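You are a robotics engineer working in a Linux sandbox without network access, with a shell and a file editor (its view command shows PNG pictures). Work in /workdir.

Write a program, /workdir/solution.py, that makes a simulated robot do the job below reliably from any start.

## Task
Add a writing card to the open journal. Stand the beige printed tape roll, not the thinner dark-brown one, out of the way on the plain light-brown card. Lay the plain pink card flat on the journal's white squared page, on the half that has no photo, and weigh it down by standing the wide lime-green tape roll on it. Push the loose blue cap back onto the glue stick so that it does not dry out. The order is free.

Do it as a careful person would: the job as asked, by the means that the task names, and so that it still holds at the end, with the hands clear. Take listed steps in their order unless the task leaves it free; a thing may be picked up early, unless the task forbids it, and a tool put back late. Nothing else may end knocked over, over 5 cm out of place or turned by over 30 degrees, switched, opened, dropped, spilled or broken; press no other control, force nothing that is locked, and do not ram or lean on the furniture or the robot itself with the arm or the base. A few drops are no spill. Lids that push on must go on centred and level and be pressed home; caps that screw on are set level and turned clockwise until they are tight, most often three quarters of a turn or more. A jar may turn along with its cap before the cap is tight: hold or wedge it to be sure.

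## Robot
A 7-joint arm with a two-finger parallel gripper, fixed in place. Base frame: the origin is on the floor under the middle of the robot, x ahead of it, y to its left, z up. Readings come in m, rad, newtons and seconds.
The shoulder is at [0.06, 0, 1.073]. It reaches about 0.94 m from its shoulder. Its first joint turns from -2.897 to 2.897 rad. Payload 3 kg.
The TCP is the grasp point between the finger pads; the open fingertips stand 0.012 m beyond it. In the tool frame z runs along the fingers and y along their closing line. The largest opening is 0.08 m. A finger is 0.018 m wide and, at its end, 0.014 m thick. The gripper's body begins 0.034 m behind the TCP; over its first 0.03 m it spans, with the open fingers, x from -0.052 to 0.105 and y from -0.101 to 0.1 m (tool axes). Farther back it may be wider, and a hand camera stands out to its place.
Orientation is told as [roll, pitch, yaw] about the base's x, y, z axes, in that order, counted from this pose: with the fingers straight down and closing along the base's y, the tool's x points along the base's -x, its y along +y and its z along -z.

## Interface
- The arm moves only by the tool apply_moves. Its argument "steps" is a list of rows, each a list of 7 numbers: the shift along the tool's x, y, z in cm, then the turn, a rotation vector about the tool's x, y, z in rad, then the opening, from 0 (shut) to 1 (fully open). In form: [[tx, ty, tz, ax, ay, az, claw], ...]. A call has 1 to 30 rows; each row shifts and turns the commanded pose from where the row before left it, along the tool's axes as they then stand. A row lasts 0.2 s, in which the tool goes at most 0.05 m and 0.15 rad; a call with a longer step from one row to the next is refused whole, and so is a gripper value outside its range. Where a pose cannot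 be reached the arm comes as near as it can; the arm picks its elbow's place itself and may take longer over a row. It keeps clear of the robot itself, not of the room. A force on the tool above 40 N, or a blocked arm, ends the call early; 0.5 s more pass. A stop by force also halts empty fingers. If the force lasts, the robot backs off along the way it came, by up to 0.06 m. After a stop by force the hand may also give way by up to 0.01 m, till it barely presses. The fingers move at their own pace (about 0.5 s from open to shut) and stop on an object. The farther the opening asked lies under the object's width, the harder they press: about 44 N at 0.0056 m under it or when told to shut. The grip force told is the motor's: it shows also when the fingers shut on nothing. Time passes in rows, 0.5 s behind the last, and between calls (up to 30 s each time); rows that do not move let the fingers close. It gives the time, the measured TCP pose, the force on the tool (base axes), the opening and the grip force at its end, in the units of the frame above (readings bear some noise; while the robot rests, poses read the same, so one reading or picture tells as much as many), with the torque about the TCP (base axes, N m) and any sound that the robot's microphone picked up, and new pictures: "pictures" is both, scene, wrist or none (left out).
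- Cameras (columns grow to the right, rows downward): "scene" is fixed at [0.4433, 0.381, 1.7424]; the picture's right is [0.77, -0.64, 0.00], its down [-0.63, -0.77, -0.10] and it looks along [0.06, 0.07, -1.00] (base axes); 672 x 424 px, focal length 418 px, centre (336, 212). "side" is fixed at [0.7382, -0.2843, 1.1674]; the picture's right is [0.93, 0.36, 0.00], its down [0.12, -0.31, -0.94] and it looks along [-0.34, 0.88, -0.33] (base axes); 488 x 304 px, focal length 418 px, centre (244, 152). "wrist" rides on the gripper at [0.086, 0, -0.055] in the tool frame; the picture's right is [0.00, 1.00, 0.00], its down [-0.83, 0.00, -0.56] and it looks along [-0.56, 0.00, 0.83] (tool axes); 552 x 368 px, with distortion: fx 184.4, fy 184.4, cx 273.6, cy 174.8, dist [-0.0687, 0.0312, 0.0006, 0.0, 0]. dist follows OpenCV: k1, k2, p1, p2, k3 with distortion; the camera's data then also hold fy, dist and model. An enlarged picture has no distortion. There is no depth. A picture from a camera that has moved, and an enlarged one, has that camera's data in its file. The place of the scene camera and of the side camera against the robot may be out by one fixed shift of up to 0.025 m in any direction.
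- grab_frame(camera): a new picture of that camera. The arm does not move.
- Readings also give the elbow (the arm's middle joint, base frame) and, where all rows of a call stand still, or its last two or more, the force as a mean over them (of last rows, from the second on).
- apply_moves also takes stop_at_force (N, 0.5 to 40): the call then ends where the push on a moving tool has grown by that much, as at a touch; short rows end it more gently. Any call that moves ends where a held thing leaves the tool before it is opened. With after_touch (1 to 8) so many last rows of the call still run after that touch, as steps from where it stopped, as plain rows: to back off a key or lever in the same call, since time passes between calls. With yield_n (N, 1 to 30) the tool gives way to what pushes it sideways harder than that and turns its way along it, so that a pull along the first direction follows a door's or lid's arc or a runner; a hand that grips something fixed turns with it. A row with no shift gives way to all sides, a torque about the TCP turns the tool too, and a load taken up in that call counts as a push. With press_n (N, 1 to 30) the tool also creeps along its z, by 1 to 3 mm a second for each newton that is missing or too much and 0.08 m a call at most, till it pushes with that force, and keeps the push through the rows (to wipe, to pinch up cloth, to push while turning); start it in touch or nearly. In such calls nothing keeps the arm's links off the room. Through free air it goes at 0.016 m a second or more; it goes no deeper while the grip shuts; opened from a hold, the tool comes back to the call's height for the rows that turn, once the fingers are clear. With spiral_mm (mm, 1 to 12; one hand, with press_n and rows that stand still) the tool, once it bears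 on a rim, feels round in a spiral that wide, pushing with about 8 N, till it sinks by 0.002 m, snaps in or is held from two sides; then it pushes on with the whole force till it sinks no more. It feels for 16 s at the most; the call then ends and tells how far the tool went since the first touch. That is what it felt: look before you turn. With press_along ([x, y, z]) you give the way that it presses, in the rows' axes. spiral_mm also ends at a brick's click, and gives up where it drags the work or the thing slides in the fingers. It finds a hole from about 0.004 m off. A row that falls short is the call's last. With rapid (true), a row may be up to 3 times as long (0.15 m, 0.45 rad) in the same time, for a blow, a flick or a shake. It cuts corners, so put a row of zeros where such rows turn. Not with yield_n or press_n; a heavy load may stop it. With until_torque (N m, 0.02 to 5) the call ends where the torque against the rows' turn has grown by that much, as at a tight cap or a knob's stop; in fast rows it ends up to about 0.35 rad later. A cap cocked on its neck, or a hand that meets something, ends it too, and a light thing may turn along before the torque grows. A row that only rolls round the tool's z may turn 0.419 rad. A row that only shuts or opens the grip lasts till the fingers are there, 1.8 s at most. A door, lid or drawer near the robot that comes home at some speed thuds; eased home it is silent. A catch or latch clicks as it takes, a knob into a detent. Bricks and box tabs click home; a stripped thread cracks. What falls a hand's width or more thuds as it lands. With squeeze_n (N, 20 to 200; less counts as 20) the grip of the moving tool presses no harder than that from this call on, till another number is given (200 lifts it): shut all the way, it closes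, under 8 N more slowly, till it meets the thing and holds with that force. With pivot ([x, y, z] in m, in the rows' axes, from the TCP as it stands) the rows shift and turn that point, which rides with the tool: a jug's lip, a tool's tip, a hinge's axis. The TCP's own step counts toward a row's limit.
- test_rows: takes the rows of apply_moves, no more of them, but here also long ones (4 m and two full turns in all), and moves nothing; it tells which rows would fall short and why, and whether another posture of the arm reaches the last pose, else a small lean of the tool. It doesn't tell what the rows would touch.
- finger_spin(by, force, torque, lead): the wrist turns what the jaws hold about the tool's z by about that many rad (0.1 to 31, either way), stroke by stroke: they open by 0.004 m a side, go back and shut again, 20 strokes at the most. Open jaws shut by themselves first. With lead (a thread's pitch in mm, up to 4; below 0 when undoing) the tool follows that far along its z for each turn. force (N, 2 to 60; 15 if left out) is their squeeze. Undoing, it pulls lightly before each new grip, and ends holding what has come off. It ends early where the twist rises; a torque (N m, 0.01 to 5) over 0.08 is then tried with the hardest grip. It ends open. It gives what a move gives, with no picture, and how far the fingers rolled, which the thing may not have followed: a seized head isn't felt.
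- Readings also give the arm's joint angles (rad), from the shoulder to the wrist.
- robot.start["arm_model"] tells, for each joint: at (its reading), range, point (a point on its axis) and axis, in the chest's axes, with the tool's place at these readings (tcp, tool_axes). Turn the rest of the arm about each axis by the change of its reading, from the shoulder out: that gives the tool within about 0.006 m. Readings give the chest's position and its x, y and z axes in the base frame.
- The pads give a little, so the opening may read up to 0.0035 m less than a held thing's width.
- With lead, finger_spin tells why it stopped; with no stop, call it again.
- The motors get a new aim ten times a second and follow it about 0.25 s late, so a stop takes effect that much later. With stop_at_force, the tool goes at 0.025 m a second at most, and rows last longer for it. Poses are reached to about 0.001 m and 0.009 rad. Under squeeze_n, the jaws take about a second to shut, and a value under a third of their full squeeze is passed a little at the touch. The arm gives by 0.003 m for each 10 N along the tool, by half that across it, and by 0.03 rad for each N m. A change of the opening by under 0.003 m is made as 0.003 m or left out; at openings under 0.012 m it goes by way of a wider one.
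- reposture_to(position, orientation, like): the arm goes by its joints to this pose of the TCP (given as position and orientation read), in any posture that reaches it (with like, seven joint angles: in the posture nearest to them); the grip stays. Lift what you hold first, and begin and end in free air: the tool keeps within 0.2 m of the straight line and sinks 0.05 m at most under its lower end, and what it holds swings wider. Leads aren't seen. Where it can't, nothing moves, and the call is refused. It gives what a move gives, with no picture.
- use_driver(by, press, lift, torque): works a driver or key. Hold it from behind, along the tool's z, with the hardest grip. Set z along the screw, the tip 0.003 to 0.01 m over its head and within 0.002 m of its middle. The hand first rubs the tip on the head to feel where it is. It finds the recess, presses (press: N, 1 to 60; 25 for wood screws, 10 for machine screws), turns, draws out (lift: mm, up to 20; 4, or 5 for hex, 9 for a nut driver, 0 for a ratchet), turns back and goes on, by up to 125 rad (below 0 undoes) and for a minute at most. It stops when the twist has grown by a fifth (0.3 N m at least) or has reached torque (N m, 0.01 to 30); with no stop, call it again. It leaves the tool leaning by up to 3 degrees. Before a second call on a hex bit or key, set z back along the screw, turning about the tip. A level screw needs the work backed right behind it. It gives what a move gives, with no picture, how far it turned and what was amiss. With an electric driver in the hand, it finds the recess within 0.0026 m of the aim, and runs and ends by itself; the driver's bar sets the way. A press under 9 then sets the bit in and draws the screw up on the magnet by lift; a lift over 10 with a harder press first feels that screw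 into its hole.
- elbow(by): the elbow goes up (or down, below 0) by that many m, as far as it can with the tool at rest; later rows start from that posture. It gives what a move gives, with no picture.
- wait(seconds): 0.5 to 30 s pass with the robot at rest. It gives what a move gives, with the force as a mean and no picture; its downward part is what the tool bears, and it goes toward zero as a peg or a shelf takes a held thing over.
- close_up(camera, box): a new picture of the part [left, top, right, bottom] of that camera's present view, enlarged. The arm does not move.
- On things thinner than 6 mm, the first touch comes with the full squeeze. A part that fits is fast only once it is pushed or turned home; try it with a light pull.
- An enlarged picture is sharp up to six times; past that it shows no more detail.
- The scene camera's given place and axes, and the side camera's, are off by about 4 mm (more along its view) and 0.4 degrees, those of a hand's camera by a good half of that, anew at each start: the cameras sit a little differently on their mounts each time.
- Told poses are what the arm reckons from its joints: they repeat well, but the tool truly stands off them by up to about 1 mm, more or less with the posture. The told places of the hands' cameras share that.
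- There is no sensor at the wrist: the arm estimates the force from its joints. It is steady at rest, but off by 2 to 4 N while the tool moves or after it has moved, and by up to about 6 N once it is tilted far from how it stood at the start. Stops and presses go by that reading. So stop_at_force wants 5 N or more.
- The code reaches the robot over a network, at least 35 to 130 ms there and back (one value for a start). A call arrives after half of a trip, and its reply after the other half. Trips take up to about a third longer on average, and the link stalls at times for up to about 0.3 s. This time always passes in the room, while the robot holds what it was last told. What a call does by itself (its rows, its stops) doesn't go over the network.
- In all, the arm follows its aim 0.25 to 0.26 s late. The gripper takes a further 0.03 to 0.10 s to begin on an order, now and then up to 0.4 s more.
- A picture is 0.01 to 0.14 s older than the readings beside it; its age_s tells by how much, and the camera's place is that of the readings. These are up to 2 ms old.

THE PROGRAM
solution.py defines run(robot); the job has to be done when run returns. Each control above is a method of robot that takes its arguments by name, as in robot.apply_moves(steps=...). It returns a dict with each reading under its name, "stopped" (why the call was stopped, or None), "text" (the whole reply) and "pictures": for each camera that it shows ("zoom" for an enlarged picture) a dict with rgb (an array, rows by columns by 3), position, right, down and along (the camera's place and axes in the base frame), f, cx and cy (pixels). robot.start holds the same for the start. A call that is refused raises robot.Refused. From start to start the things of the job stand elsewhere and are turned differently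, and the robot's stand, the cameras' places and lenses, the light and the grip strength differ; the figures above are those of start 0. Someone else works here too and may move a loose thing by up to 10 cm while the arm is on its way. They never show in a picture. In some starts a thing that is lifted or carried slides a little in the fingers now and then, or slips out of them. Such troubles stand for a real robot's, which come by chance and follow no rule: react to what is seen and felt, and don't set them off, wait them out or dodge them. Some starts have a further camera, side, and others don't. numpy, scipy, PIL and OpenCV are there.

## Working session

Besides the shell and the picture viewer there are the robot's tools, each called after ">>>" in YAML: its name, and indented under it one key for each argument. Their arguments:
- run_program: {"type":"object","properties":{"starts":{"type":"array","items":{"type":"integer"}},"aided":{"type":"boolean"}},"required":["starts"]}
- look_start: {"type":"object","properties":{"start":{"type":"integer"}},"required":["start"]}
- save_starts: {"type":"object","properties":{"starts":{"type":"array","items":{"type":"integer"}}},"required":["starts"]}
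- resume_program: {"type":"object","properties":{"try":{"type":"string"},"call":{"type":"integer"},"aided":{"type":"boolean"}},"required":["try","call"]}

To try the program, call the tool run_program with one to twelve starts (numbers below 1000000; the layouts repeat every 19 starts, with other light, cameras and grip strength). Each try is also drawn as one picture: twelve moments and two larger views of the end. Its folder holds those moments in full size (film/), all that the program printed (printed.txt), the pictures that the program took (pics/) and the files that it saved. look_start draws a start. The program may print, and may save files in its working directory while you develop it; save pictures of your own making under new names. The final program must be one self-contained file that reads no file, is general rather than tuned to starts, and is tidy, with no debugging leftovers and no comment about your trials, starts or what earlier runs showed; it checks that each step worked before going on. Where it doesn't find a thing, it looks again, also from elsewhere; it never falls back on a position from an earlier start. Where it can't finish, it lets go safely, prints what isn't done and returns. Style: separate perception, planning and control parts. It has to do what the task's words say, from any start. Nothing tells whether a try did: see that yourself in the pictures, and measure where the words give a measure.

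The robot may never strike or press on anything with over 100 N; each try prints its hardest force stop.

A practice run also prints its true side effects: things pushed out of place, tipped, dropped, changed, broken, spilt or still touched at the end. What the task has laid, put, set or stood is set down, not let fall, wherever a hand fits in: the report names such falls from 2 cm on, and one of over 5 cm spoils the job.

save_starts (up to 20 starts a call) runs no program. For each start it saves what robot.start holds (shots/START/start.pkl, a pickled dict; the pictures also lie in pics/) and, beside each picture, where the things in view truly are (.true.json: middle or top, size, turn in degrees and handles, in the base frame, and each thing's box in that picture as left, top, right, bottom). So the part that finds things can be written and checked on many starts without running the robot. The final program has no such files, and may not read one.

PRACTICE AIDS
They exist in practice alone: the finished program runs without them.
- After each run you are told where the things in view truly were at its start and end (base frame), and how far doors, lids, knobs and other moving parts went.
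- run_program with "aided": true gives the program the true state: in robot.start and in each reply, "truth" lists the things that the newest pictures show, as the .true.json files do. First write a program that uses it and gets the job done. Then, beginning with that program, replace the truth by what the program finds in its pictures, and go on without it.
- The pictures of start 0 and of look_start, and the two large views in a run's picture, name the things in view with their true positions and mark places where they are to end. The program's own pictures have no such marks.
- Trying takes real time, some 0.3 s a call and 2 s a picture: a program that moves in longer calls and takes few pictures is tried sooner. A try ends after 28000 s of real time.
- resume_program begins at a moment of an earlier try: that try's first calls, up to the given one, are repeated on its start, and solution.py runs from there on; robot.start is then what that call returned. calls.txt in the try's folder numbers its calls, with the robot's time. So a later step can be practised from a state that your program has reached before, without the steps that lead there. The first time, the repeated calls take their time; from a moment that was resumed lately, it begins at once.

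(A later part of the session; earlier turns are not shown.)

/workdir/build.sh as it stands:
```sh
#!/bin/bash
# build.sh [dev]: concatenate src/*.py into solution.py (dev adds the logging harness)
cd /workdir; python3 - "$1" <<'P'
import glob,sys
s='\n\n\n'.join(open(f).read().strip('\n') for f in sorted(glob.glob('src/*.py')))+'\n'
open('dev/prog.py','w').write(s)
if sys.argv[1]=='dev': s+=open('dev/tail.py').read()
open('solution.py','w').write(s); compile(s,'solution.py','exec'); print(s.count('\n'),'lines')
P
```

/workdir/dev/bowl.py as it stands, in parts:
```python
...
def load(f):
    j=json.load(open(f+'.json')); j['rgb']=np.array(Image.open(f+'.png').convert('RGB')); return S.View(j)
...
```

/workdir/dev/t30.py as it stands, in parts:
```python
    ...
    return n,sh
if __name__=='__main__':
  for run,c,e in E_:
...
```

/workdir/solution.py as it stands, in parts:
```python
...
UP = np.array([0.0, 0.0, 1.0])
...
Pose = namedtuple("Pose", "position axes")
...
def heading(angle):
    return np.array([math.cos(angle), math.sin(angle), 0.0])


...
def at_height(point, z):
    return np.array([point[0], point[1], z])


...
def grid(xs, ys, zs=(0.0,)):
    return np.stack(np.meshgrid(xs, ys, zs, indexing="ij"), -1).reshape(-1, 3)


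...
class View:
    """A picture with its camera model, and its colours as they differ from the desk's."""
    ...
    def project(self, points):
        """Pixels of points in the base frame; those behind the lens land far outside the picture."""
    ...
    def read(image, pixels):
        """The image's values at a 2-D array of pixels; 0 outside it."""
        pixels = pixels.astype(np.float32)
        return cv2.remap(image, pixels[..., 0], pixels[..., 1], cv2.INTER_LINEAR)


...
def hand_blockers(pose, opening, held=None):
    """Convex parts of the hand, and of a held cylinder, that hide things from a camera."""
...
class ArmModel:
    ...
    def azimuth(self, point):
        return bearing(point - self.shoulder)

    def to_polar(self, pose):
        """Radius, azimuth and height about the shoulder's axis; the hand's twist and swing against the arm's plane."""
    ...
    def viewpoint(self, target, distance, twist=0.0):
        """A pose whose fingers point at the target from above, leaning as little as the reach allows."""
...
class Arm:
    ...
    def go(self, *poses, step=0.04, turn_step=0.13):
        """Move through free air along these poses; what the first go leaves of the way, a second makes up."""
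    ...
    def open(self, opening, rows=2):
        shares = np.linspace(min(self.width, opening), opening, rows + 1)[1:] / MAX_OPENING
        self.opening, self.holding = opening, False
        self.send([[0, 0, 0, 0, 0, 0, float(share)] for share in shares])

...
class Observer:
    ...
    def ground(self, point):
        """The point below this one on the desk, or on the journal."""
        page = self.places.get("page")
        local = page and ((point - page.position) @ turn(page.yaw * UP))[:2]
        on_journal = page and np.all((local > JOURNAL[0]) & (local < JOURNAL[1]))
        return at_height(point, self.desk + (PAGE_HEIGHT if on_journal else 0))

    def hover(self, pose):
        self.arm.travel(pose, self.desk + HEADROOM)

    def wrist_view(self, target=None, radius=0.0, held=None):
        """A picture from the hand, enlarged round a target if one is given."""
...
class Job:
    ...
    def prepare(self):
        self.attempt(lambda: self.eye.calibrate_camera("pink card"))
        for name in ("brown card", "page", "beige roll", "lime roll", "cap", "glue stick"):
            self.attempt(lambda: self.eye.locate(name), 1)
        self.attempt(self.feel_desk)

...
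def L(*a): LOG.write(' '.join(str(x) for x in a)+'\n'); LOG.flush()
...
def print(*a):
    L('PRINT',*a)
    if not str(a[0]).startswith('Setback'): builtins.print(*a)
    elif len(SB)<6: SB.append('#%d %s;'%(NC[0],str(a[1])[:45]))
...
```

>>> run_program:
  starts: [1026,301,302,303,305,309]
  aided: true

```text
start 1026: the program ran to its end; ended at 87 s after 78 calls; force stops 0; side effects: none; picture: runs/064_start1026/film.png
truly, at the start (base frame, m): vintage label tape roll middle [0.449, 0.684, 0.767], turned -25.0 degrees; kraft journalling card middle [0.346, 0.486, 0.75], turned 51.0 degrees; pink journalling card middle [0.413, 0.318, 0.75], turned -154.0 degrees; squared page lower half top [0.471, 0.699, 0.754], turned 2.0 degrees; wide lime tape roll middle [0.209, 0.731, 0.766], turned 157.0 degrees; glue stick middle [0.759, 0.343, 0.79], turned 45.0 degrees
truly, at the end (base frame, m): vintage label tape roll middle [0.449, 0.684, 0.767], turned -25.0 degrees; kraft journalling card middle [0.346, 0.486, 0.75], turned 51.0 degrees; pink journalling card middle [0.413, 0.318, 0.75], turned -154.0 degrees; squared page lower half top [0.471, 0.699, 0.754], turned 2.0 degrees; wide lime tape roll middle [0.209, 0.731, 0.766], turned 157.0 degrees; glue stick middle [0.759, 0.343, 0.79], turned 45.0 degrees; glue cap middle [0.66, 0.49, 0.764], turned 0.0 degrees; small kraft tape roll middle [0.723, 0.66, 0.756], turned -78.0 degrees; double-sided tape roll middle [0.838, 0.588, 0.754], turned -93.0 degrees; bead page marker middle [0.537, 0.643, 0.755], turned to 0.4 degrees (shut -100.0, open 100.0); bead page marker middle [0.521, 0.642, 0.755], turned to 0.4 degrees (shut -100.0, open 100.0); playground photo middle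 [0.808, 0.661, 0.751], its own corners [[0.78, 0.599, 0.751], [0.856, 0.613, 0.751], [0.835, 0.723, 0.751], [0.76, 0.709, 0.751]], 100% lying open; botanical book page middle [0.828, 0.658, 0.75], its own corners [[0.79, 0.57, 0.75], [0.908, 0.605, 0.75], [0.866, 0.747, 0.75], [0.748, 0.712, 0.75]], 100% lying open; black tape roll middle [0.717, 0.719, 0.756], turned -125.0 degrees; navy tape roll middle [0.794, 0.715, 0.757], turned 16.0 degrees; narrow pink tape roll middle [0.696, 0.776, 0.767], turned -172.0 degrees
truly, parts that move: bead page marker turns from -100 (shut) to 100 (open) degrees: 0.4 at the start, 0.4 to 0.4 on the way, 0.4 at the end; bead page marker turns from -100 (shut) to 100 (open) degrees: 0.4 at the start, 0.4 to 0.4 on the way, 0.4 at the end; squared page turns from 0 (shut) to 180 (open) degrees: 180 at the start, 180 to 180 on the way, 180 at the end; journal front cover turns from 0 (shut) to 180 (open) degrees: 180 at the start, 180 to 180 on the way, 180 at the end; checked page turns from 0 (shut) to 180 (open) degrees: -0 at the start, -0 to -0 on the way, -0 at the end; tea-stained page turns from 0 (shut) to 180 (open) degrees: -0 at the start, -0 to -0 on the way, -0 at the end; blue page turns from 0 (shut) to 180 (open) degrees: -0 at the start, -0 to -0 on the way, -0 at the end; wallet flap turns from 179 (shut) to 0 (open) degrees: -0 at the start, -0 to -0 on the way, -0 at the end
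card [-379.1   72. ] 24 lime [419.7 188.9] beige [ 194.2 -110. ] |

start 301: the program ran to its end; ended at 87 s after 78 calls; force stops 0; side effects: none; picture: runs/064_start301/film.png
truly, at the start (base frame, m): vintage label tape roll middle [0.427, 0.702, 0.767], turned -28.0 degrees; kraft journalling card middle [0.247, 0.372, 0.75], turned 46.0 degrees; pink journalling card middle [0.36, 0.333, 0.75], turned -172.0 degrees; squared page lower half top [0.421, 0.699, 0.754], turned 2.0 degrees; wide lime tape roll middle [0.159, 0.731, 0.766], turned 157.0 degrees; glue stick middle [0.708, 0.338, 0.79], turned -61.0 degrees
truly, at the end (base frame, m): vintage label tape roll middle [0.427, 0.702, 0.767], turned -28.0 degrees; kraft journalling card middle [0.247, 0.372, 0.75], turned 46.0 degrees; pink journalling card middle [0.36, 0.333, 0.75], turned -172.0 degrees; squared page lower half top [0.421, 0.699, 0.754], turned 2.0 degrees; wide lime tape roll middle [0.159, 0.731, 0.766], turned 157.0 degrees; glue stick middle [0.708, 0.338, 0.79], turned -61.0 degrees; glue cap middle [0.61, 0.49, 0.764], turned 0.0 degrees; double-sided tape roll middle [0.788, 0.588, 0.754], turned -93.0 degrees; small kraft tape roll middle [0.673, 0.66, 0.756], turned -78.0 degrees; bead page marker middle [0.487, 0.643, 0.755], turned to 0.4 degrees (shut -100.0, open 100.0); bead page marker middle [0.471, 0.642, 0.755], turned to 0.4 degrees (shut -100.0, open 100.0); playground photo middle [0.758, 0.661, 0.751], its own corners [[0.73, 0.599, 0.751], [0.806, 0.613, 0.751], [0.785, 0.723, 0.751], [0.71, 0.709, 0.751]], 100% lying open; botanical book page middle [0.778, 0.658, 0.75], its own corners [[0.74, 0.57, 0.75], [0.858, 0.605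, 0.75], [0.816, 0.747, 0.75], [0.698, 0.712, 0.75]], 100% lying open; black tape roll middle [0.667, 0.719, 0.756], turned -125.0 degrees; navy tape roll middle [0.744, 0.715, 0.757], turned 16.0 degrees; narrow pink tape roll middle [0.646, 0.776, 0.767], turned -172.0 degrees
truly, parts that move: bead page marker turns from -100 (shut) to 100 (open) degrees: 0.4 at the start, 0.4 to 0.4 on the way, 0.4 at the end; bead page marker turns from -100 (shut) to 100 (open) degrees: 0.4 at the start, 0.4 to 0.4 on the way, 0.4 at the end; squared page turns from 0 (shut) to 180 (open) degrees: 180 at the start, 180 to 180 on the way, 180 at the end; journal front cover turns from 0 (shut) to 180 (open) degrees: 180 at the start, 180 to 180 on the way, 180 at the end; checked page turns from 0 (shut) to 180 (open) degrees: -0 at the start, -0 to -0 on the way, -0 at the end; tea-stained page turns from 0 (shut) to 180 (open) degrees: -0 at the start, -0 to -0 on the way, -0 at the end; blue page turns from 0 (shut) to 180 (open) degrees: -0 at the start, -0 to -0 on the way, -0 at the end; wallet flap turns from 179 (shut) to 0 (open) degrees: -0 at the start, -0 to -0 on the way, -0 at the end
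card [-363.6   70.5] 6 lime [403.  190.8] beige [ 324.8 -189.1] |

start 302: the program ran to its end; ended at 98 s after 82 calls; force stops 0; side effects: none; picture: runs/064_start302/film.png
truly, at the start (base frame, m): vintage label tape roll middle [0.64, -0.478, 0.767], turned -143.0 degrees; kraft journalling card middle [0.35, -0.303, 0.75], turned 45.0 degrees; pink journalling card middle [0.262, -0.461, 0.75], turned -179.0 degrees; squared page lower half top [0.649, -0.471, 0.754], turned -88.0 degrees; wide lime tape roll middle [0.681, -0.209, 0.766], turned 67.0 degrees; glue stick middle [0.254, -0.764, 0.79], turned -97.0 degrees
truly, at the end (base frame, m): vintage label tape roll middle [0.64, -0.478, 0.767], turned -143.0 degrees; kraft journalling card middle [0.35, -0.303, 0.75], turned 45.0 degrees; pink journalling card middle [0.262, -0.461, 0.75], turned -179.0 degrees; squared page lower half top [0.649, -0.471, 0.754], turned -88.0 degrees; wide lime tape roll middle [0.681, -0.209, 0.766], turned 67.0 degrees; glue stick middle [0.254, -0.764, 0.79], turned -97.0 degrees; glue cap middle [0.44, -0.66, 0.764], turned -90.0 degrees; small kraft tape roll middle [0.61, -0.723, 0.756], turned -168.0 degrees; double-sided tape roll middle [0.538, -0.838, 0.754], turned 177.0 degrees; bead page marker middle [0.593, -0.537, 0.755], turned to 0.4 degrees (shut -100.0, open 100.0); bead page marker middle [0.592, -0.521, 0.755], turned to 0.4 degrees (shut -100.0, open 100.0); playground photo middle [0.611, -0.808, 0.751], its own corners [[0.549, -0.78, 0.751], [0.563, -0.856, 0.751], [0.673, -0.835, 0.751], [0.659, -0.76, 0.751]], 100% lying open; botanical book page middle [0.608, -0.828, 0.75], its own corners [[0.52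, -0.79, 0.75], [0.555, -0.908, 0.75], [0.697, -0.866, 0.75], [0.662, -0.748, 0.75]], 100% lying open; black tape roll middle [0.669, -0.717, 0.756], turned 145.0 degrees; navy tape roll middle [0.665, -0.794, 0.757], turned -74.0 degrees; narrow pink tape roll middle [0.726, -0.696, 0.767], turned 98.0 degrees
truly, parts that move: squared page turns from 0 (shut) to 180 (open) degrees: 180 at the start, 180 to 180 on the way, 180 at the end; journal front cover turns from 0 (shut) to 180 (open) degrees: 180 at the start, 180 to 180 on the way, 180 at the end; checked page turns from 0 (shut) to 180 (open) degrees: -0 at the start, -0 to -0 on the way, -0 at the end; tea-stained page turns from 0 (shut) to 180 (open) degrees: -0 at the start, -0 to -0 on the way, -0 at the end; blue page turns from 0 (shut) to 180 (open) degrees: -0 at the start, -0 to -0 on the way, -0 at the end; bead page marker turns from -100 (shut) to 100 (open) degrees: 0.4 at the start, 0.4 to 0.4 on the way, 0.4 at the end; bead page marker turns from -100 (shut) to 100 (open) degrees: 0.4 at the start, 0.4 to 0.4 on the way, 0.4 at the end; wallet flap turns from 179 (shut) to 0 (open) degrees: -0 at the start, -0 to -0 on the way, -0 at the end
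card [-386.3   25.6] 89 lime [428.2 235.3] beige [ 282.7 -186.6] |

start 303: the program ran to its end; ended at 95 s after 90 calls; force stops 0; side effects: none; picture: runs/064_start303/film.png
truly, at the start (base frame, m): vintage label tape roll middle [0.398, 0.695, 0.767], turned -103.0 degrees; kraft journalling card middle [0.282, 0.497, 0.75], turned -90.0 degrees; pink journalling card middle [0.407, 0.449, 0.75], turned 159.0 degrees; squared page lower half top [0.421, 0.699, 0.754], turned 2.0 degrees; wide lime tape roll middle [0.159, 0.731, 0.766], turned 157.0 degrees; glue stick middle [0.758, 0.347, 0.79], turned 161.0 degrees; glue cap middle [0.61, 0.49, 0.764], turned 0.0 degrees
truly, at the end (base frame, m): vintage label tape roll middle [0.398, 0.695, 0.767], turned -103.0 degrees; kraft journalling card middle [0.282, 0.497, 0.75], turned -90.0 degrees; pink journalling card middle [0.407, 0.449, 0.75], turned 159.0 degrees; squared page lower half top [0.421, 0.699, 0.754], turned 2.0 degrees; wide lime tape roll middle [0.159, 0.731, 0.766], turned 157.0 degrees; glue stick middle [0.758, 0.347, 0.79], turned 161.0 degrees; glue cap middle [0.61, 0.49, 0.764], turned 0.0 degrees; double-sided tape roll middle [0.788, 0.588, 0.754], turned -93.0 degrees; small kraft tape roll middle [0.673, 0.66, 0.756], turned -78.0 degrees; bead page marker middle [0.487, 0.643, 0.755], turned to 0.4 degrees (shut -100.0, open 100.0); bead page marker middle [0.471, 0.642, 0.755], turned to 0.4 degrees (shut -100.0, open 100.0); playground photo middle [0.758, 0.661, 0.751], its own corners [[0.73, 0.599, 0.751], [0.806, 0.613, 0.751], [0.785, 0.723, 0.751], [0.71, 0.709, 0.751]], 100% lying open; botanical book page middle [0.778, 0.658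, 0.75], its own corners [[0.74, 0.57, 0.75], [0.858, 0.605, 0.75], [0.816, 0.747, 0.75], [0.698, 0.712, 0.75]], 100% lying open; black tape roll middle [0.667, 0.719, 0.756], turned -125.0 degrees; navy tape roll middle [0.744, 0.715, 0.757], turned 16.0 degrees; narrow pink tape roll middle [0.646, 0.776, 0.767], turned -172.0 degrees
truly, parts that move: bead page marker turns from -100 (shut) to 100 (open) degrees: 0.4 at the start, 0.4 to 0.4 on the way, 0.4 at the end; bead page marker turns from -100 (shut) to 100 (open) degrees: 0.4 at the start, 0.4 to 0.4 on the way, 0.4 at the end; squared page turns from 0 (shut) to 180 (open) degrees: 180 at the start, 180 to 180 on the way, 180 at the end; journal front cover turns from 0 (shut) to 180 (open) degrees: 180 at the start, 180 to 180 on the way, 180 at the end; checked page turns from 0 (shut) to 180 (open) degrees: -0 at the start, -0 to -0 on the way, -0 at the end; tea-stained page turns from 0 (shut) to 180 (open) degrees: -0 at the start, -0 to -0 on the way, -0 at the end; blue page turns from 0 (shut) to 180 (open) degrees: -0 at the start, -0 to -0 on the way, -0 at the end; wallet flap turns from 179 (shut) to 0 (open) degrees: -0 at the start, -0 to -0 on the way, -0 at the end
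card [-248.5   22.8] -23 lime [290.5 238. ] beige [ 193.  -123.4] |

start 305: the program ran to its end; ended at 100 s after 86 calls; force stops 0; side effects: none; picture: runs/064_start305/film.png
truly, at the start (base frame, m): vintage label tape roll middle [0.451, 0.713, 0.767], turned -31.0 degrees; kraft journalling card middle [0.327, 0.509, 0.75], turned -103.0 degrees; pink journalling card middle [0.363, 0.333, 0.75], turned -77.0 degrees; squared page lower half top [0.471, 0.699, 0.754], turned 2.0 degrees; wide lime tape roll middle [0.209, 0.731, 0.766], turned 157.0 degrees; glue stick middle [0.757, 0.387, 0.79], turned 154.0 degrees
truly, at the end (base frame, m): vintage label tape roll middle [0.451, 0.713, 0.767], turned -31.0 degrees; kraft journalling card middle [0.327, 0.509, 0.75], turned -103.0 degrees; pink journalling card middle [0.363, 0.333, 0.75], turned -77.0 degrees; squared page lower half top [0.471, 0.699, 0.754], turned 2.0 degrees; wide lime tape roll middle [0.209, 0.731, 0.766], turned 157.0 degrees; glue stick middle [0.757, 0.387, 0.79], turned 154.0 degrees; glue cap middle [0.66, 0.49, 0.764], turned 0.0 degrees; double-sided tape roll middle [0.838, 0.588, 0.754], turned -93.0 degrees; small kraft tape roll middle [0.723, 0.66, 0.756], turned -78.0 degrees; bead page marker middle [0.537, 0.643, 0.755], turned to 0.4 degrees (shut -100.0, open 100.0); bead page marker middle [0.521, 0.642, 0.755], turned to 0.4 degrees (shut -100.0, open 100.0); playground photo middle [0.808, 0.661, 0.751], its own corners [[0.78, 0.599, 0.751], [0.856, 0.613, 0.751], [0.835, 0.723, 0.751], [0.76, 0.709, 0.751]], 100% lying open; botanical book page middle [0.828, 0.658, 0.75], its own corners [[0.79, 0.57, 0.75], [0.908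, 0.605, 0.75], [0.866, 0.747, 0.75], [0.748, 0.712, 0.75]], 100% lying open; black tape roll middle [0.717, 0.719, 0.756], turned -125.0 degrees; navy tape roll middle [0.794, 0.715, 0.757], turned 16.0 degrees; narrow pink tape roll middle [0.696, 0.776, 0.767], turned -172.0 degrees
truly, parts that move: bead page marker turns from -100 (shut) to 100 (open) degrees: 0.4 at the start, 0.4 to 0.4 on the way, 0.4 at the end; bead page marker turns from -100 (shut) to 100 (open) degrees: 0.4 at the start, 0.4 to 0.4 on the way, 0.4 at the end; squared page turns from 0 (shut) to 180 (open) degrees: 180 at the start, 180 to 180 on the way, 180 at the end; journal front cover turns from 0 (shut) to 180 (open) degrees: 180 at the start, 180 to 180 on the way, 180 at the end; checked page turns from 0 (shut) to 180 (open) degrees: -0 at the start, -0 to -0 on the way, -0 at the end; tea-stained page turns from 0 (shut) to 180 (open) degrees: -0 at the start, -0 to -0 on the way, -0 at the end; blue page turns from 0 (shut) to 180 (open) degrees: -0 at the start, -0 to -0 on the way, -0 at the end; wallet flap turns from 179 (shut) to 0 (open) degrees: -0 at the start, -0 to -0 on the way, -0 at the end
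card [-363.8  117.3] -79 lime [401.5 143.5] beige [ 201.4 -129.5] |

start 309: the program ran to its end; ended at 94 s after 89 calls; force stops 0; side effects: none; picture: runs/064_start309/film.png
truly, at the start (base frame, m): vintage label tape roll middle [0.412, 0.708, 0.767], turned -35.0 degrees; kraft journalling card middle [0.241, 0.489, 0.75], turned -21.0 degrees; pink journalling card middle [0.383, 0.389, 0.75], turned 48.0 degrees; squared page lower half top [0.421, 0.699, 0.754], turned 2.0 degrees; wide lime tape roll middle [0.159, 0.731, 0.766], turned 157.0 degrees; glue stick middle [0.632, 0.278, 0.79], turned -156.0 degrees; black journal pen middle [0.056, 0.547, 0.755], turned 2.0 degrees; pen cap middle [0.11, 0.549, 0.756], turned 2.0 degrees; meadow sticker photo middle [0.027, 0.616, 0.751], turned 0.0 degrees; beach sticker photo middle [-0.057, 0.616, 0.751], turned 0.0 degrees; sticker liner board middle [-0.015, 0.68, 0.751], turned 0.0 degrees; floral washi strip middle [0.03, 0.692, 0.751], turned 1.0 degrees; vintage washi strip middle [-0.06, 0.692, 0.751], turned 2.0 degrees; star washi strip middle [0.03, 0.728, 0.751], turned -1.0 degrees; navy washi strip middle [-0.06, 0.728, 0.751], turned 0.0 degrees; cream journalling card middle [-0.165, 0.69, 0.75], turned 4.0 degrees
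truly, at the end (base frame, m): vintage label tape roll middle [0.412, 0.708, 0.767], turned -35.0 degrees; kraft journalling card middle [0.241, 0.489, 0.75], turned -21.0 degrees; pink journalling card middle [0.385, 0.453, 0.75], turned 48.0 degrees; squared page lower half top [0.421, 0.699, 0.754], turned 2.0 degrees; wide lime tape roll middle [0.159, 0.731, 0.766], turned 157.0 degrees; glue stick middle [0.632, 0.278, 0.79], turned -156.0 degrees; glue cap middle [0.61, 0.49, 0.764], turned 0.0 degrees; double-sided tape roll middle [0.788, 0.588, 0.754], turned -93.0 degrees; small kraft tape roll middle [0.673, 0.66, 0.756], turned -78.0 degrees; bead page marker middle [0.487, 0.643, 0.755], turned to 0.4 degrees (shut -100.0, open 100.0); bead page marker middle [0.471, 0.642, 0.755], turned to 0.4 degrees (shut -100.0, open 100.0); playground photo middle [0.758, 0.661, 0.751], its own corners [[0.73, 0.599, 0.751], [0.806, 0.613, 0.751], [0.785, 0.723, 0.751], [0.71, 0.709, 0.751]], 100% lying open; botanical book page middle [0.778, 0.658, 0.75], its own corners [[0.74, 0.57, 0.75], [0.858, 0.605, 0.75], [0.816, 0.747, 0.75], [0.698, 0.712, 0.75]], 100% lying open; black tape roll middle [0.667, 0.719, 0.756], turned -125.0 degrees; narrow pink tape roll middle [0.646, 0.776, 0.767], turned -172.0 degrees; green tape roll middle [0.643, 0.775, 0.757], turned 141.0 degrees
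truly, parts that move: bead page marker turns from -100 (shut) to 100 (open) degrees: 0.4 at the start, 0.4 to 0.4 on the way, 0.4 at the end; bead page marker turns from -100 (shut) to 100 (open) degrees: 0.4 at the start, 0.4 to 0.4 on the way, 0.4 at the end; squared page turns from 0 (shut) to 180 (open) degrees: 180 at the start, 180 to 180 on the way, 180 at the end; journal front cover turns from 0 (shut) to 180 (open) degrees: 180 at the start, 180 to 180 on the way, 180 at the end; checked page turns from 0 (shut) to 180 (open) degrees: -0 at the start, -0 to -0 on the way, -0 at the end; tea-stained page turns from 0 (shut) to 180 (open) degrees: -0 at the start, -0 to -0 on the way, -0 at the end; blue page turns from 0 (shut) to 180 (open) degrees: -0 at the start, -0 to -0 on the way, -0 at the end; wallet flap turns from 179 (shut) to 0 (open) degrees: -0 at the start, -0 to -0 on the way, -0 at the end
card [-309.7   50.3] 45 lime [350.1 211.1] beige [ 212.2 -179.6] |
```

```bash
cd /workdir; ./build.sh; cat > dev/st.py <<'E'
import sys,pickle,glob,time,math
sys.path.insert(0,'.')
import numpy as np, cv2
from PIL import Image
import solution as S
from solution import *
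def views_of(rec,keys):
    return [View(rec['views'][k]['pic'],rec['views'][k]['shift'],hand_blockers(Pose(*rec['views'][k]['pose']),rec['views'][k]['width'])) for k in keys]
def sweep(views,ground,W=7,step=0.003,span=0.27,floor=0.02):
    first,*others=views
    xs=np.arange(-span,span,step)
    feet=(grid(xs,xs)+ground).reshape(len(xs),len(xs),3)
    heights=np.arange(0,0.125,0.005)
    rays=(first.origin-feet)/(first.origin[2]-ground[2])
    mean=lambda im: cv2.blur(im,(W,W))
    def patches(view,points):
        px=view.project(points)
        im=view.read(view.grey,px); m=mean(im)
        return im,m,np.sqrt(np.maximum(mean(im*im)-m*m,0)+floor**2),mean(view.read(view.clear,px))>0.99
    for v in views: v.grey=np.log(cv2.GaussianBlur(v.rgb.astype(np.float32).mean(2),(0,0),0.6)+6)
    a,ma,sa,ca=patches(first,feet)
    sc=[];ok=[]
    for h in heights:
        s=[];o=ca
        for v in others:
            b,mb,sb,cb=patches(v,feet+h*rays)
            s.append((mean(a*b)-ma*mb)/(sa*sb)); o=o&cb
        sc.append(np.mean(s,0)*o); ok.append(o)
    sc=np.array(sc); ok=np.array(ok)
    return feet,rays,heights,sc,ok,a
def tall(views,ground,thr=0.75,marg=0.15,**kw):
    feet,rays,heights,sc,ok,a=sweep(views,ground,**kw)
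    best=sc.argmax(0); top=sc.max(0); h=heights[best]
    rival=np.where(np.abs(heights[:,None,None]-h)>0.017,np.where(ok,sc,1),-1)
    low=np.where(heights[:,None,None]<h-0.017,np.where(ok,sc,1),-1).max(0)
    m=(top>thr)&(top-low>marg)&(h>0.034)&(best<len(heights)-1)
    m=cv2.morphologyEx(m.astype(np.uint8),cv2.MORPH_OPEN,np.ones((2,2),np.uint8))>0
    return (feet+h[...,None]*rays)[m],a,np.where(m,h,0)
if __name__=='__main__':
    name=sys.argv[1]; keys=sys.argv[2].split(',')
    tiles=[]
    for f in sorted(glob.glob('runs/064_*/stereo.pkl')):
        for rec in pickle.load(open(f,'rb')):
            if rec['name']!=name: continue
            g=at_height(rec['place'][0],rec['desk']); vs=views_of(rec,keys)
            t=time.time(); P,a,H=tall(vs,g); t=time.time()-t
            im=np.clip(np.exp(a)*1.2,0,255).astype(np.uint8); im=np.dstack([im]*3)
            im=cv2.resize(im,None,fx=3,fy=3)
            for p in P:
                c=cv2.applyColorMap(np.uint8([[np.clip((p[2]-g[2]-0.03)/0.07,0,1)*255]]),cv2.COLORMAP_JET)[0,0][::-1]
                cv2.circle(im,(int((p[1]-g[1]+0.27)*1000),int((p[0]-g[0]+0.27)*1000)),1,[int(x) for x in c],-1)
            cv2.circle(im,(270,270),113,(255,255,0),1)
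            tiles.append(im); print(f,len(P),round(t,2))
    Image.fromarray(np.vstack([np.hstack(tiles[:3]),np.hstack(tiles[3:6])])).save('dev/st.png')
E
python3 dev/st.py 'lime roll' base,side,up
```

```text
1850 lines
runs/064_start1026/stereo.pkl 271 0.19
runs/064_start301/stereo.pkl 163 0.18
runs/064_start302/stereo.pkl 195 0.2
runs/064_start303/stereo.pkl 224 0.18
runs/064_start305/stereo.pkl 254 0.19
runs/064_start309/stereo.pkl 210 0.18
```

View /workdir/dev/st.png

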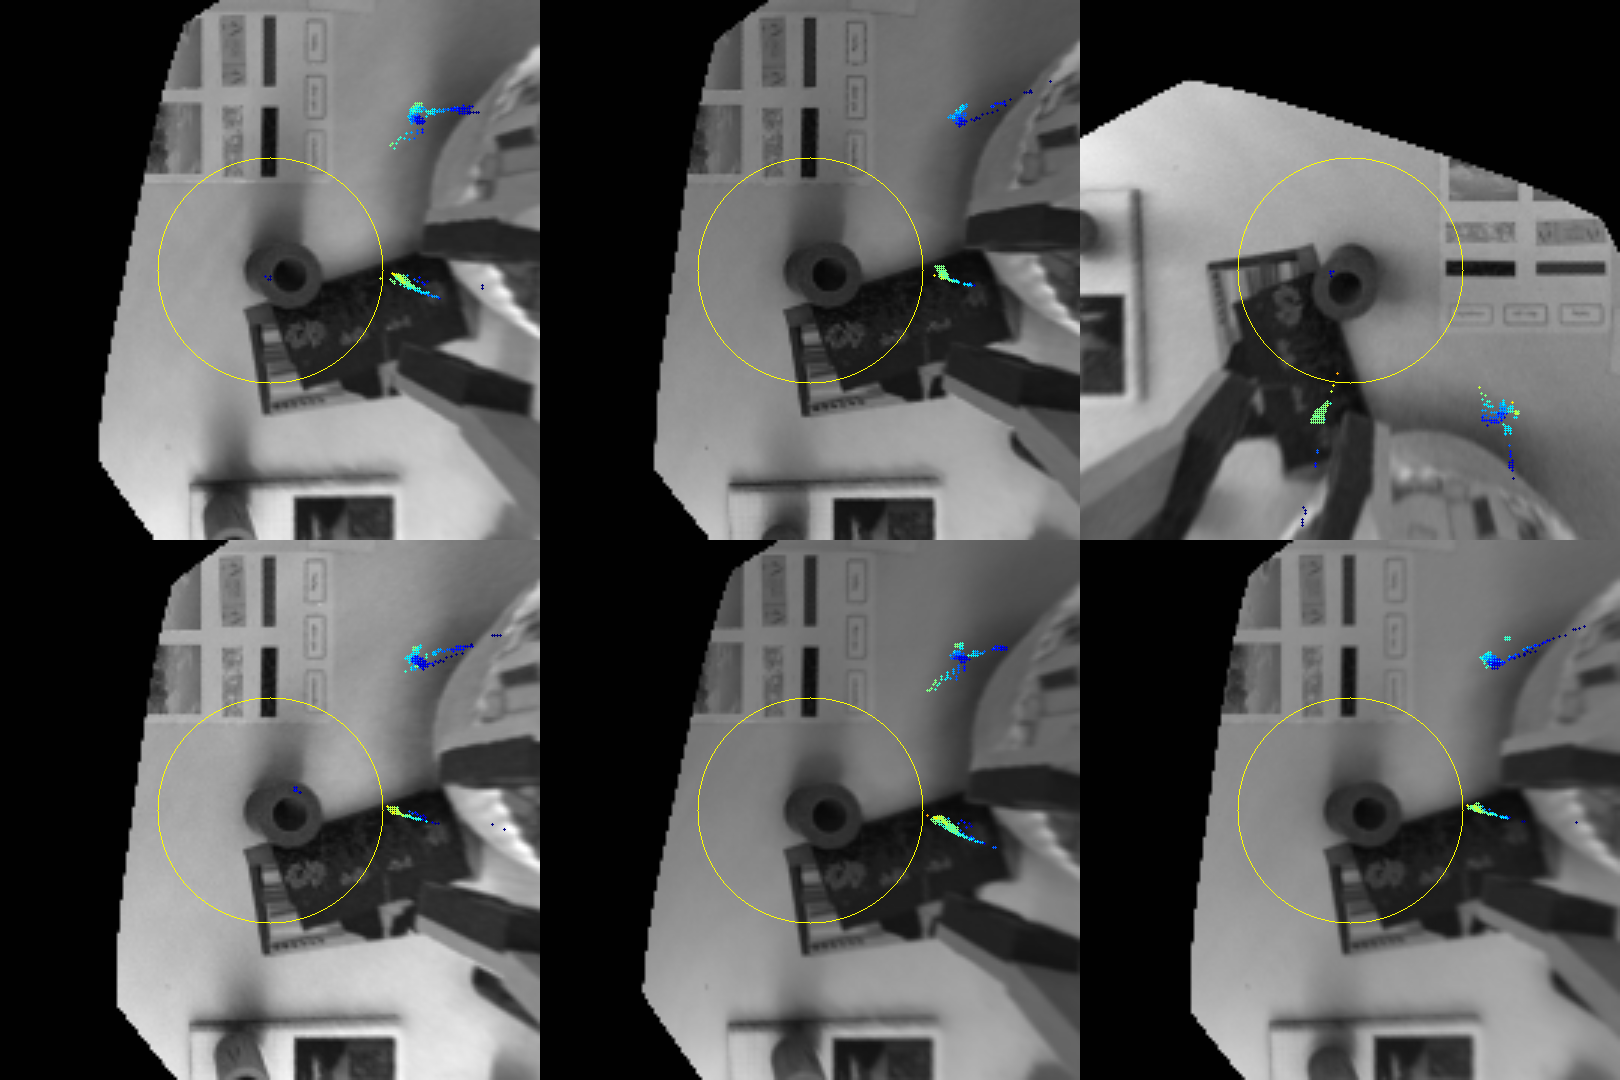

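```bash
cd /workdir; cat > dev/y11.py <<'E'
def _run(robot):
    job=Job(robot); job.prepare(); arm,eye=job.arm,job.eye
    data=[]
    for name in ('lime roll','beige roll','brown card','cap','glue stick'):
        s=eye.places[name]; g=at_height(s.position,eye.desk)
        base=job.model.viewpoint(g,0.27); eye.hover(base)
        rec=dict(name=name,place=tuple(s),desk=eye.desk,views={},places={k:tuple(v) for k,v in eye.places.items()})
        side=base.axes[:,1]; back=-heading(job.model.azimuth(s.position))
        L(name,job.model.to_polar(base))
        for key,shift in (('base',0*UP),('side',0.05*side),('down',-0.05*UP),('back',0.05*back)):
            arm.go(Pose(base.position+shift,base.axes))
            p=arm.pose; eye.wrist_view(g,0.2)
            rec['views'][key]=dict(pic=VIEWS[-1]['pic'],shift=p.axes@eye.camera_error,pose=tuple(p),width=arm.width)
        data.append(rec)
    pickle.dump(data,open('stereo.pkl','wb'))
E
./build.sh dev; cat solution.py dev/y11.py > s.tmp && mv s.tmp solution.py
```

```text
1919 lines
```

>>> run_program:
  starts: [1026,302,310,311,313,316]
  aided: true

```text
start 1026: the program ran to its end; ended at 87 s after 75 calls; force stops 0; side effects: none; picture: runs/065_start1026/film.png
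truly, at the start (base frame, m): vintage label tape roll middle [0.449, 0.684, 0.767], turned -25.0 degrees; kraft journalling card middle [0.346, 0.486, 0.75], turned 51.0 degrees; pink journalling card middle [0.413, 0.318, 0.75], turned -154.0 degrees; squared page lower half top [0.471, 0.699, 0.754], turned 2.0 degrees; wide lime tape roll middle [0.209, 0.731, 0.766], turned 157.0 degrees; glue stick middle [0.759, 0.343, 0.79], turned 45.0 degrees
truly, at the end (base frame, m): vintage label tape roll middle [0.449, 0.684, 0.767], turned -25.0 degrees; kraft journalling card middle [0.346, 0.486, 0.75], turned 51.0 degrees; pink journalling card middle [0.413, 0.318, 0.75], turned -154.0 degrees; squared page lower half top [0.471, 0.699, 0.754], turned 2.0 degrees; wide lime tape roll middle [0.209, 0.731, 0.766], turned 157.0 degrees; glue stick middle [0.759, 0.343, 0.79], turned 45.0 degrees; glue cap middle [0.66, 0.49, 0.764], turned 0.0 degrees; double-sided tape roll middle [0.838, 0.588, 0.754], turned -93.0 degrees; small kraft tape roll middle [0.723, 0.66, 0.756], turned -78.0 degrees
truly, parts that move: bead page marker turns from -100 (shut) to 100 (open) degrees: 0.4 at the start, 0.4 to 0.4 on the way, 0.4 at the end; bead page marker turns from -100 (shut) to 100 (open) degrees: 0.4 at the start, 0.4 to 0.4 on the way, 0.4 at the end; squared page turns from 0 (shut) to 180 (open) degrees: 180 at the start, 180 to 180 on the way, 180 at the end; journal front cover turns from 0 (shut) to 180 (open) degrees: 180 at the start, 180 to 180 on the way, 180 at the end; checked page turns from 0 (shut) to 180 (open) degrees: -0 at the start, -0 to -0 on the way, -0 at the end; tea-stained page turns from 0 (shut) to 180 (open) degrees: -0 at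 the start, -0 to -0 on the way, -0 at the end; blue page turns from 0 (shut) to 180 (open) degrees: -0 at the start, -0 to -0 on the way, -0 at the end; wallet flap turns from 179 (shut) to 0 (open) degrees: -0 at the start, -0 to -0 on the way, -0 at the end
card [-379.3   70.8] 24 lime [419.4 190.1] beige [ 194.9 -109.7] |

start 302: the program ran to its end; ended at 101 s after 78 calls; force stops 0; side effects: none; picture: runs/065_start302/film.png
truly, at the start (base frame, m): vintage label tape roll middle [0.64, -0.478, 0.767], turned -143.0 degrees; kraft journalling card middle [0.35, -0.303, 0.75], turned 45.0 degrees; pink journalling card middle [0.262, -0.461, 0.75], turned -179.0 degrees; squared page lower half top [0.649, -0.471, 0.754], turned -88.0 degrees; wide lime tape roll middle [0.681, -0.209, 0.766], turned 67.0 degrees; glue stick middle [0.254, -0.764, 0.79], turned -97.0 degrees
truly, at the end (base frame, m): vintage label tape roll middle [0.64, -0.478, 0.767], turned -143.0 degrees; kraft journalling card middle [0.35, -0.303, 0.75], turned 45.0 degrees; pink journalling card middle [0.262, -0.461, 0.75], turned -179.0 degrees; squared page lower half top [0.649, -0.471, 0.754], turned -88.0 degrees; wide lime tape roll middle [0.681, -0.209, 0.766], turned 67.0 degrees; glue stick middle [0.254, -0.764, 0.79], turned -97.0 degrees; glue cap middle [0.44, -0.66, 0.764], turned -90.0 degrees; double-sided tape roll middle [0.538, -0.838, 0.754], turned 177.0 degrees
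truly, parts that move: squared page turns from 0 (shut) to 180 (open) degrees: 180 at the start, 180 to 180 on the way, 180 at the end; journal front cover turns from 0 (shut) to 180 (open) degrees: 180 at the start, 180 to 180 on the way, 180 at the end; checked page turns from 0 (shut) to 180 (open) degrees: -0 at the start, -0 to -0 on the way, -0 at the end; tea-stained page turns from 0 (shut) to 180 (open) degrees: -0 at the start, -0 to -0 on the way, -0 at the end; blue page turns from 0 (shut) to 180 (open) degrees: -0 at the start, -0 to -0 on the way, -0 at the end; bead page marker turns from -100 (shut) to 100 (open) degrees: 0.4 at the start, 0.4 to 0.4 on the way, 0.4 at the end; bead page marker turns from -100 (shut) to 100 (open) degrees: 0.4 at the start, 0.4 to 0.4 on the way, 0.4 at the end; wallet flap turns from 179 (shut) to 0 (open) degrees: -0 at the start, -0 to -0 on the way, -0 at the end
card [-386.5   24.6] 89 lime [427.8 236.4] beige [ 283.  -185.3] |

start 310: the program ran to its end; ended at 87 s after 74 calls; force stops 0; side effects: none; picture: runs/065_start310/film.png
truly, at the start (base frame, m): vintage label tape roll middle [0.671, -0.399, 0.767], turned -7.0 degrees; kraft journalling card middle [0.431, -0.242, 0.75], turned 106.0 degrees; pink journalling card middle [0.32, -0.307, 0.75], turned 177.0 degrees; squared page lower half top [0.649, -0.421, 0.754], turned -88.0 degrees; wide lime tape roll middle [0.681, -0.159, 0.766], turned 67.0 degrees; glue stick middle [0.296, -0.636, 0.79], turned -10.0 degrees; glue cap middle [0.44, -0.61, 0.764], turned -90.0 degrees
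truly, at the end (base frame, m): vintage label tape roll middle [0.671, -0.399, 0.767], turned -7.0 degrees; kraft journalling card middle [0.431, -0.242, 0.75], turned 106.0 degrees; pink journalling card middle [0.32, -0.307, 0.75], turned 177.0 degrees; squared page lower half top [0.649, -0.421, 0.754], turned -88.0 degrees; wide lime tape roll middle [0.681, -0.159, 0.766], turned 67.0 degrees; glue stick middle [0.296, -0.636, 0.79], turned -10.0 degrees; glue cap middle [0.44, -0.61, 0.764], turned -90.0 degrees; double-sided tape roll middle [0.538, -0.788, 0.754], turned 177.0 degrees; bead page marker middle [0.593, -0.487, 0.755], turned to 0.4 degrees (shut -100.0, open 100.0); bead page marker middle [0.592, -0.471, 0.755], turned to 0.4 degrees (shut -100.0, open 100.0); small kraft tape roll middle [0.61, -0.673, 0.756], turned -168.0 degrees
truly, parts that move: bead page marker turns from -100 (shut) to 100 (open) degrees: 0.4 at the start, 0.4 to 0.4 on the way, 0.4 at the end; squared page turns from 0 (shut) to 180 (open) degrees: 180 at the start, 180 to 180 on the way, 180 at the end; journal front cover turns from 0 (shut) to 180 (open) degrees: 180 at the start, 180 to 180 on the way, 180 at the end; checked page turns from 0 (shut) to 180 (open) degrees: -0 at the start, -0 to -0 on the way, -0 at the end; tea-stained page turns from 0 (shut) to 180 (open) degrees: -0 at the start, -0 to -0 on the way, -0 at the end; blue page turns from 0 (shut) to 180 (open) degrees: -0 at the start, -0 to -0 on the way, -0 at the end; bead page marker turns from -100 (shut) to 100 (open) degrees: 0.4 at the start, 0.4 to 0.4 on the way, 0.4 at the end; bead page marker turns from -100 (shut) to 100 (open) degrees: 0.4 at the start, 0.4 to 0.4 on the way,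 0.4 at the end
card [-322.  130.] 84 lime [367.1 131.3] beige [ 233.2 -167.7] |

start 311: the program ran to its end; ended at 100 s after 84 calls; force stops 0; side effects: none; picture: runs/065_start311/film.png
truly, at the start (base frame, m): vintage label tape roll middle [0.667, -0.455, 0.767], turned -166.0 degrees; kraft journalling card middle [0.362, -0.337, 0.75], turned -72.0 degrees; pink journalling card middle [0.342, -0.545, 0.75], turned -39.0 degrees; squared page lower half top [0.649, -0.471, 0.754], turned -88.0 degrees; wide lime tape roll middle [0.681, -0.209, 0.766], turned 67.0 degrees; glue stick middle [0.243, -0.613, 0.79], turned -158.0 degrees; black journal pen middle [0.497, -0.106, 0.755], turned -88.0 degrees; pen cap middle [0.499, -0.16, 0.756], turned -88.0 degrees; meadow sticker photo middle [0.566, -0.077, 0.751], turned -90.0 degrees; beach sticker photo middle [0.566, 0.007, 0.751], turned -90.0 degrees; sticker liner board middle [0.63, -0.035, 0.751], turned -90.0 degrees; floral washi strip middle [0.642, -0.08, 0.751], turned -89.0 degrees; vintage washi strip middle [0.642, 0.01, 0.751], turned -88.0 degrees; star washi strip middle [0.678, -0.08, 0.751], turned -91.0 degrees; navy washi strip middle [0.678, 0.01, 0.751], turned -90.0 degrees; cream journalling card middle [0.64, 0.115, 0.75], turned -86.0 degrees
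truly, at the end (base frame, m): vintage label tape roll middle [0.667, -0.455, 0.767], turned -166.0 degrees; kraft journalling card middle [0.362, -0.337, 0.75], turned -72.0 degrees; pink journalling card middle [0.342, -0.545, 0.75], turned -39.0 degrees; squared page lower half top [0.649, -0.471, 0.754], turned -88.0 degrees; wide lime tape roll middle [0.681, -0.209, 0.766], turned 67.0 degrees; glue stick middle [0.243, -0.613, 0.79], turned -158.0 degrees; glue cap middle [0.44, -0.66, 0.764], turned -90.0 degrees
truly, parts that move: bead page marker turns from -100 (shut) to 100 (open) degrees: 0.4 at the start, 0.4 to 0.4 on the way, 0.4 at the end; checked page turns from 0 (shut) to 180 (open) degrees: -0 at the start, -0 to -0 on the way, -0 at the end; tea-stained page turns from 0 (shut) to 180 (open) degrees: -0 at the start, -0 to -0 on the way, -0 at the end; blue page turns from 0 (shut) to 180 (open) degrees: -0 at the start, -0 to -0 on the way, -0 at the end; squared page turns from 0 (shut) to 180 (open) degrees: 180 at the start, 180 to 180 on the way, 180 at the end; journal front cover turns from 0 (shut) to 180 (open) degrees: 180 at the start, 180 to 180 on the way, 180 at the end; bead page marker turns from -100 (shut) to 100 (open) degrees: 0.4 at the start, 0.4 to 0.4 on the way, 0.4 at the end; bead page marker turns from -100 (shut) to 100 (open) degrees: 0.4 at the start, 0.4 to 0.4 on the way, 0.4 at the end
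card [-309.9  -61.9] 49 lime [351.6 322.1] beige [ 300.3 -129.5] |

start 313: the program ran to its end; ended at 96 s after 75 calls; force stops 0; side effects: none; picture: runs/065_start313/film.png
truly, at the start (base frame, m): vintage label tape roll middle [0.598, 0.552, 0.767], turned 152.0 degrees; kraft journalling card middle [0.228, 0.457, 0.75], turned -107.0 degrees; pink journalling card middle [0.327, 0.315, 0.75], turned 86.0 degrees; squared page lower half top [0.58, 0.55, 0.754], turned -43.0 degrees; wide lime tape roll middle [0.417, 0.758, 0.766], turned 112.0 degrees; glue stick middle [0.637, -0.063, 0.79], turned -111.0 degrees; glue cap middle [0.566, 0.269, 0.764], turned -45.0 degrees; bead page marker middle [0.575, 0.474, 0.755], turned to 0.4 degrees (shut -100.0, open 100.0); bead page marker middle [0.587, 0.464, 0.755], turned to 0.4 degrees (shut -100.0, open 100.0); small kraft tape roll middle [0.731, 0.344, 0.756], turned -123.0 degrees
truly, at the end (base frame, m): vintage label tape roll middle [0.598, 0.552, 0.767], turned 152.0 degrees; kraft journalling card middle [0.228, 0.457, 0.75], turned -107.0 degrees; pink journalling card middle [0.327, 0.315, 0.75], turned 86.0 degrees; squared page lower half top [0.58, 0.55, 0.754], turned -43.0 degrees; wide lime tape roll middle [0.417, 0.758, 0.766], turned 112.0 degrees; glue stick middle [0.637, -0.063, 0.79], turned -111.0 degrees; glue cap middle [0.566, 0.269, 0.764], turned -45.0 degrees; double-sided tape roll middle [0.761, 0.212, 0.754], turned -138.0 degrees
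truly, parts that move: bead page marker turns from -100 (shut) to 100 (open) degrees: 0.4 at the start, 0.4 to 0.4 on the way, 0.4 at the end; bead page marker turns from -100 (shut) to 100 (open) degrees: 0.4 at the start, 0.4 to 0.4 on the way, 0.4 at the end; squared page turns from 0 (shut) to 180 (open) degrees: 180 at the start, 180 to 180 on the way, 180 at the end; journal front cover turns from 0 (shut) to 180 (open) degrees: 180 at the start, 180 to 180 on the way, 180 at the end; checked page turns from 0 (shut) to 180 (open) degrees: -0 at the start, -0 to -0 on the way, -0 at the end; tea-stained page turns from 0 (shut) to 180 (open) degrees: -0 at the start, -0 to -0 on the way, -0 at the end; blue page turns from 0 (shut) to 180 (open) degrees: -0 at the start, -0 to -0 on the way, -0 at the end; page marker knot turns from -85 (shut) to 85 (open) degrees: -0 at the start, -0 to -0 on the way, -0 at the end
card [-344.3   24.7] -51 lime [384.6 236.8] beige [ 321.3 -204.6] |

start 316: the program ran to its end; ended at 119 s after 104 calls; force stops 0; side effects: none; picture: runs/065_start316/film.png
truly, at the start (base frame, m): vintage label tape roll middle [0.4, 0.698, 0.767], turned -172.0 degrees; kraft journalling card middle [0.258, 0.447, 0.75], turned -95.0 degrees; pink journalling card middle [0.352, 0.417, 0.75], turned 179.0 degrees; squared page lower half top [0.421, 0.699, 0.754], turned 2.0 degrees; wide lime tape roll middle [0.159, 0.731, 0.766], turned 157.0 degrees; glue stick middle [0.53, 0.357, 0.79], turned 154.0 degrees; glue cap middle [0.61, 0.49, 0.764], turned 0.0 degrees; bead page marker middle [0.471, 0.642, 0.755], turned to 0.4 degrees (shut -100.0, open 100.0); bead page marker middle [0.487, 0.643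, 0.755], turned to 0.4 degrees (shut -100.0, open 100.0)
truly, at the end (base frame, m): vintage label tape roll middle [0.4, 0.698, 0.767], turned -172.0 degrees; kraft journalling card middle [0.258, 0.447, 0.75], turned -95.0 degrees; pink journalling card middle [0.352, 0.417, 0.75], turned 179.0 degrees; squared page lower half top [0.421, 0.699, 0.754], turned 2.0 degrees; wide lime tape roll middle [0.159, 0.731, 0.766], turned 157.0 degrees; glue stick middle [0.53, 0.357, 0.79], turned 154.0 degrees; glue cap middle [0.61, 0.49, 0.764], turned 0.0 degrees; bead page marker middle [0.471, 0.642, 0.755], turned to 0.4 degrees (shut -100.0, open 100.0); bead page marker middle [0.487, 0.643, 0.755], turned to 0.4 degrees (shut -100.0, open 100.0)
truly, parts that move: bead page marker turns from -100 (shut) to 100 (open) degrees: 0.4 at the start, 0.4 to 0.4 on the way, 0.4 at the end; bead page marker turns from -100 (shut) to 100 (open) degrees: 0.4 at the start, 0.4 to 0.4 on the way, 0.4 at the end; squared page turns from 0 (shut) to 180 (open) degrees: 180 at the start, 180 to 180 on the way, 180 at the end; journal front cover turns from 0 (shut) to 180 (open) degrees: 180 at the start, 180 to 180 on the way, 180 at the end; checked page turns from 0 (shut) to 180 (open) degrees: -0 at the start, -0 to -0 on the way, -0 at the end; tea-stained page turns from 0 (shut) to 180 (open) degrees: -0 at the start, -0 to -0 on the way, -0 at the end; blue page turns from 0 (shut) to 180 (open) degrees: -0 at the start, -0 to -0 on the way, -0 at the end; wallet flap turns from 179 (shut) to 0 (open) degrees: -0 at the start, -0 to -0 on the way, -0 at the end
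card [-279.6   78.2] -3 lime [319. 184.] beige [ 247.2 -149.1] |
```

```bash
cd /workdir; ./build.sh; sed -i 's/064_/065_/' dev/st.py; grep -hE "^(lime roll|beige roll|brown card|cap|glue stick) " runs/065_start{1026,313}/log.txt; python3 dev/st.py 'lime roll' base,side,back
```

```text
1850 lines
lime roll [ 0.7446  1.3713  1.0203  0.      0.     -0.    ]
beige roll [ 0.7451  1.0547  1.0203  0.      0.     -0.15  ]
brown card [ 0.5625  1.0399  1.0203  0.      0.     -0.    ]
cap [ 0.7326  0.6851  1.0203  0.     -0.     -0.15  ]
glue stick [ 0.7367  0.4558  1.0203  0.      0.     -0.15  ]
lime roll [ 0.7966  1.1294  1.0199  0.      0.     -0.15  ]
beige roll [ 0.7301  0.7969  1.0199  0.      0.     -0.15  ]
brown card [ 0.4873  1.2149  1.0199  0.      0.     -0.    ]
cap [ 0.5727  0.4856  1.0199  0.      0.     -0.    ]
glue stick [ 0.5815 -0.1098  1.0199  0.      0.     -0.    ]
runs/065_start1026/stereo.pkl 554 0.16
runs/065_start302/stereo.pkl 556 0.16
runs/065_start310/stereo.pkl 475 0.16
runs/065_start311/stereo.pkl 700 0.15
runs/065_start313/stereo.pkl 385 0.17
runs/065_start316/stereo.pkl 404 0.17
```

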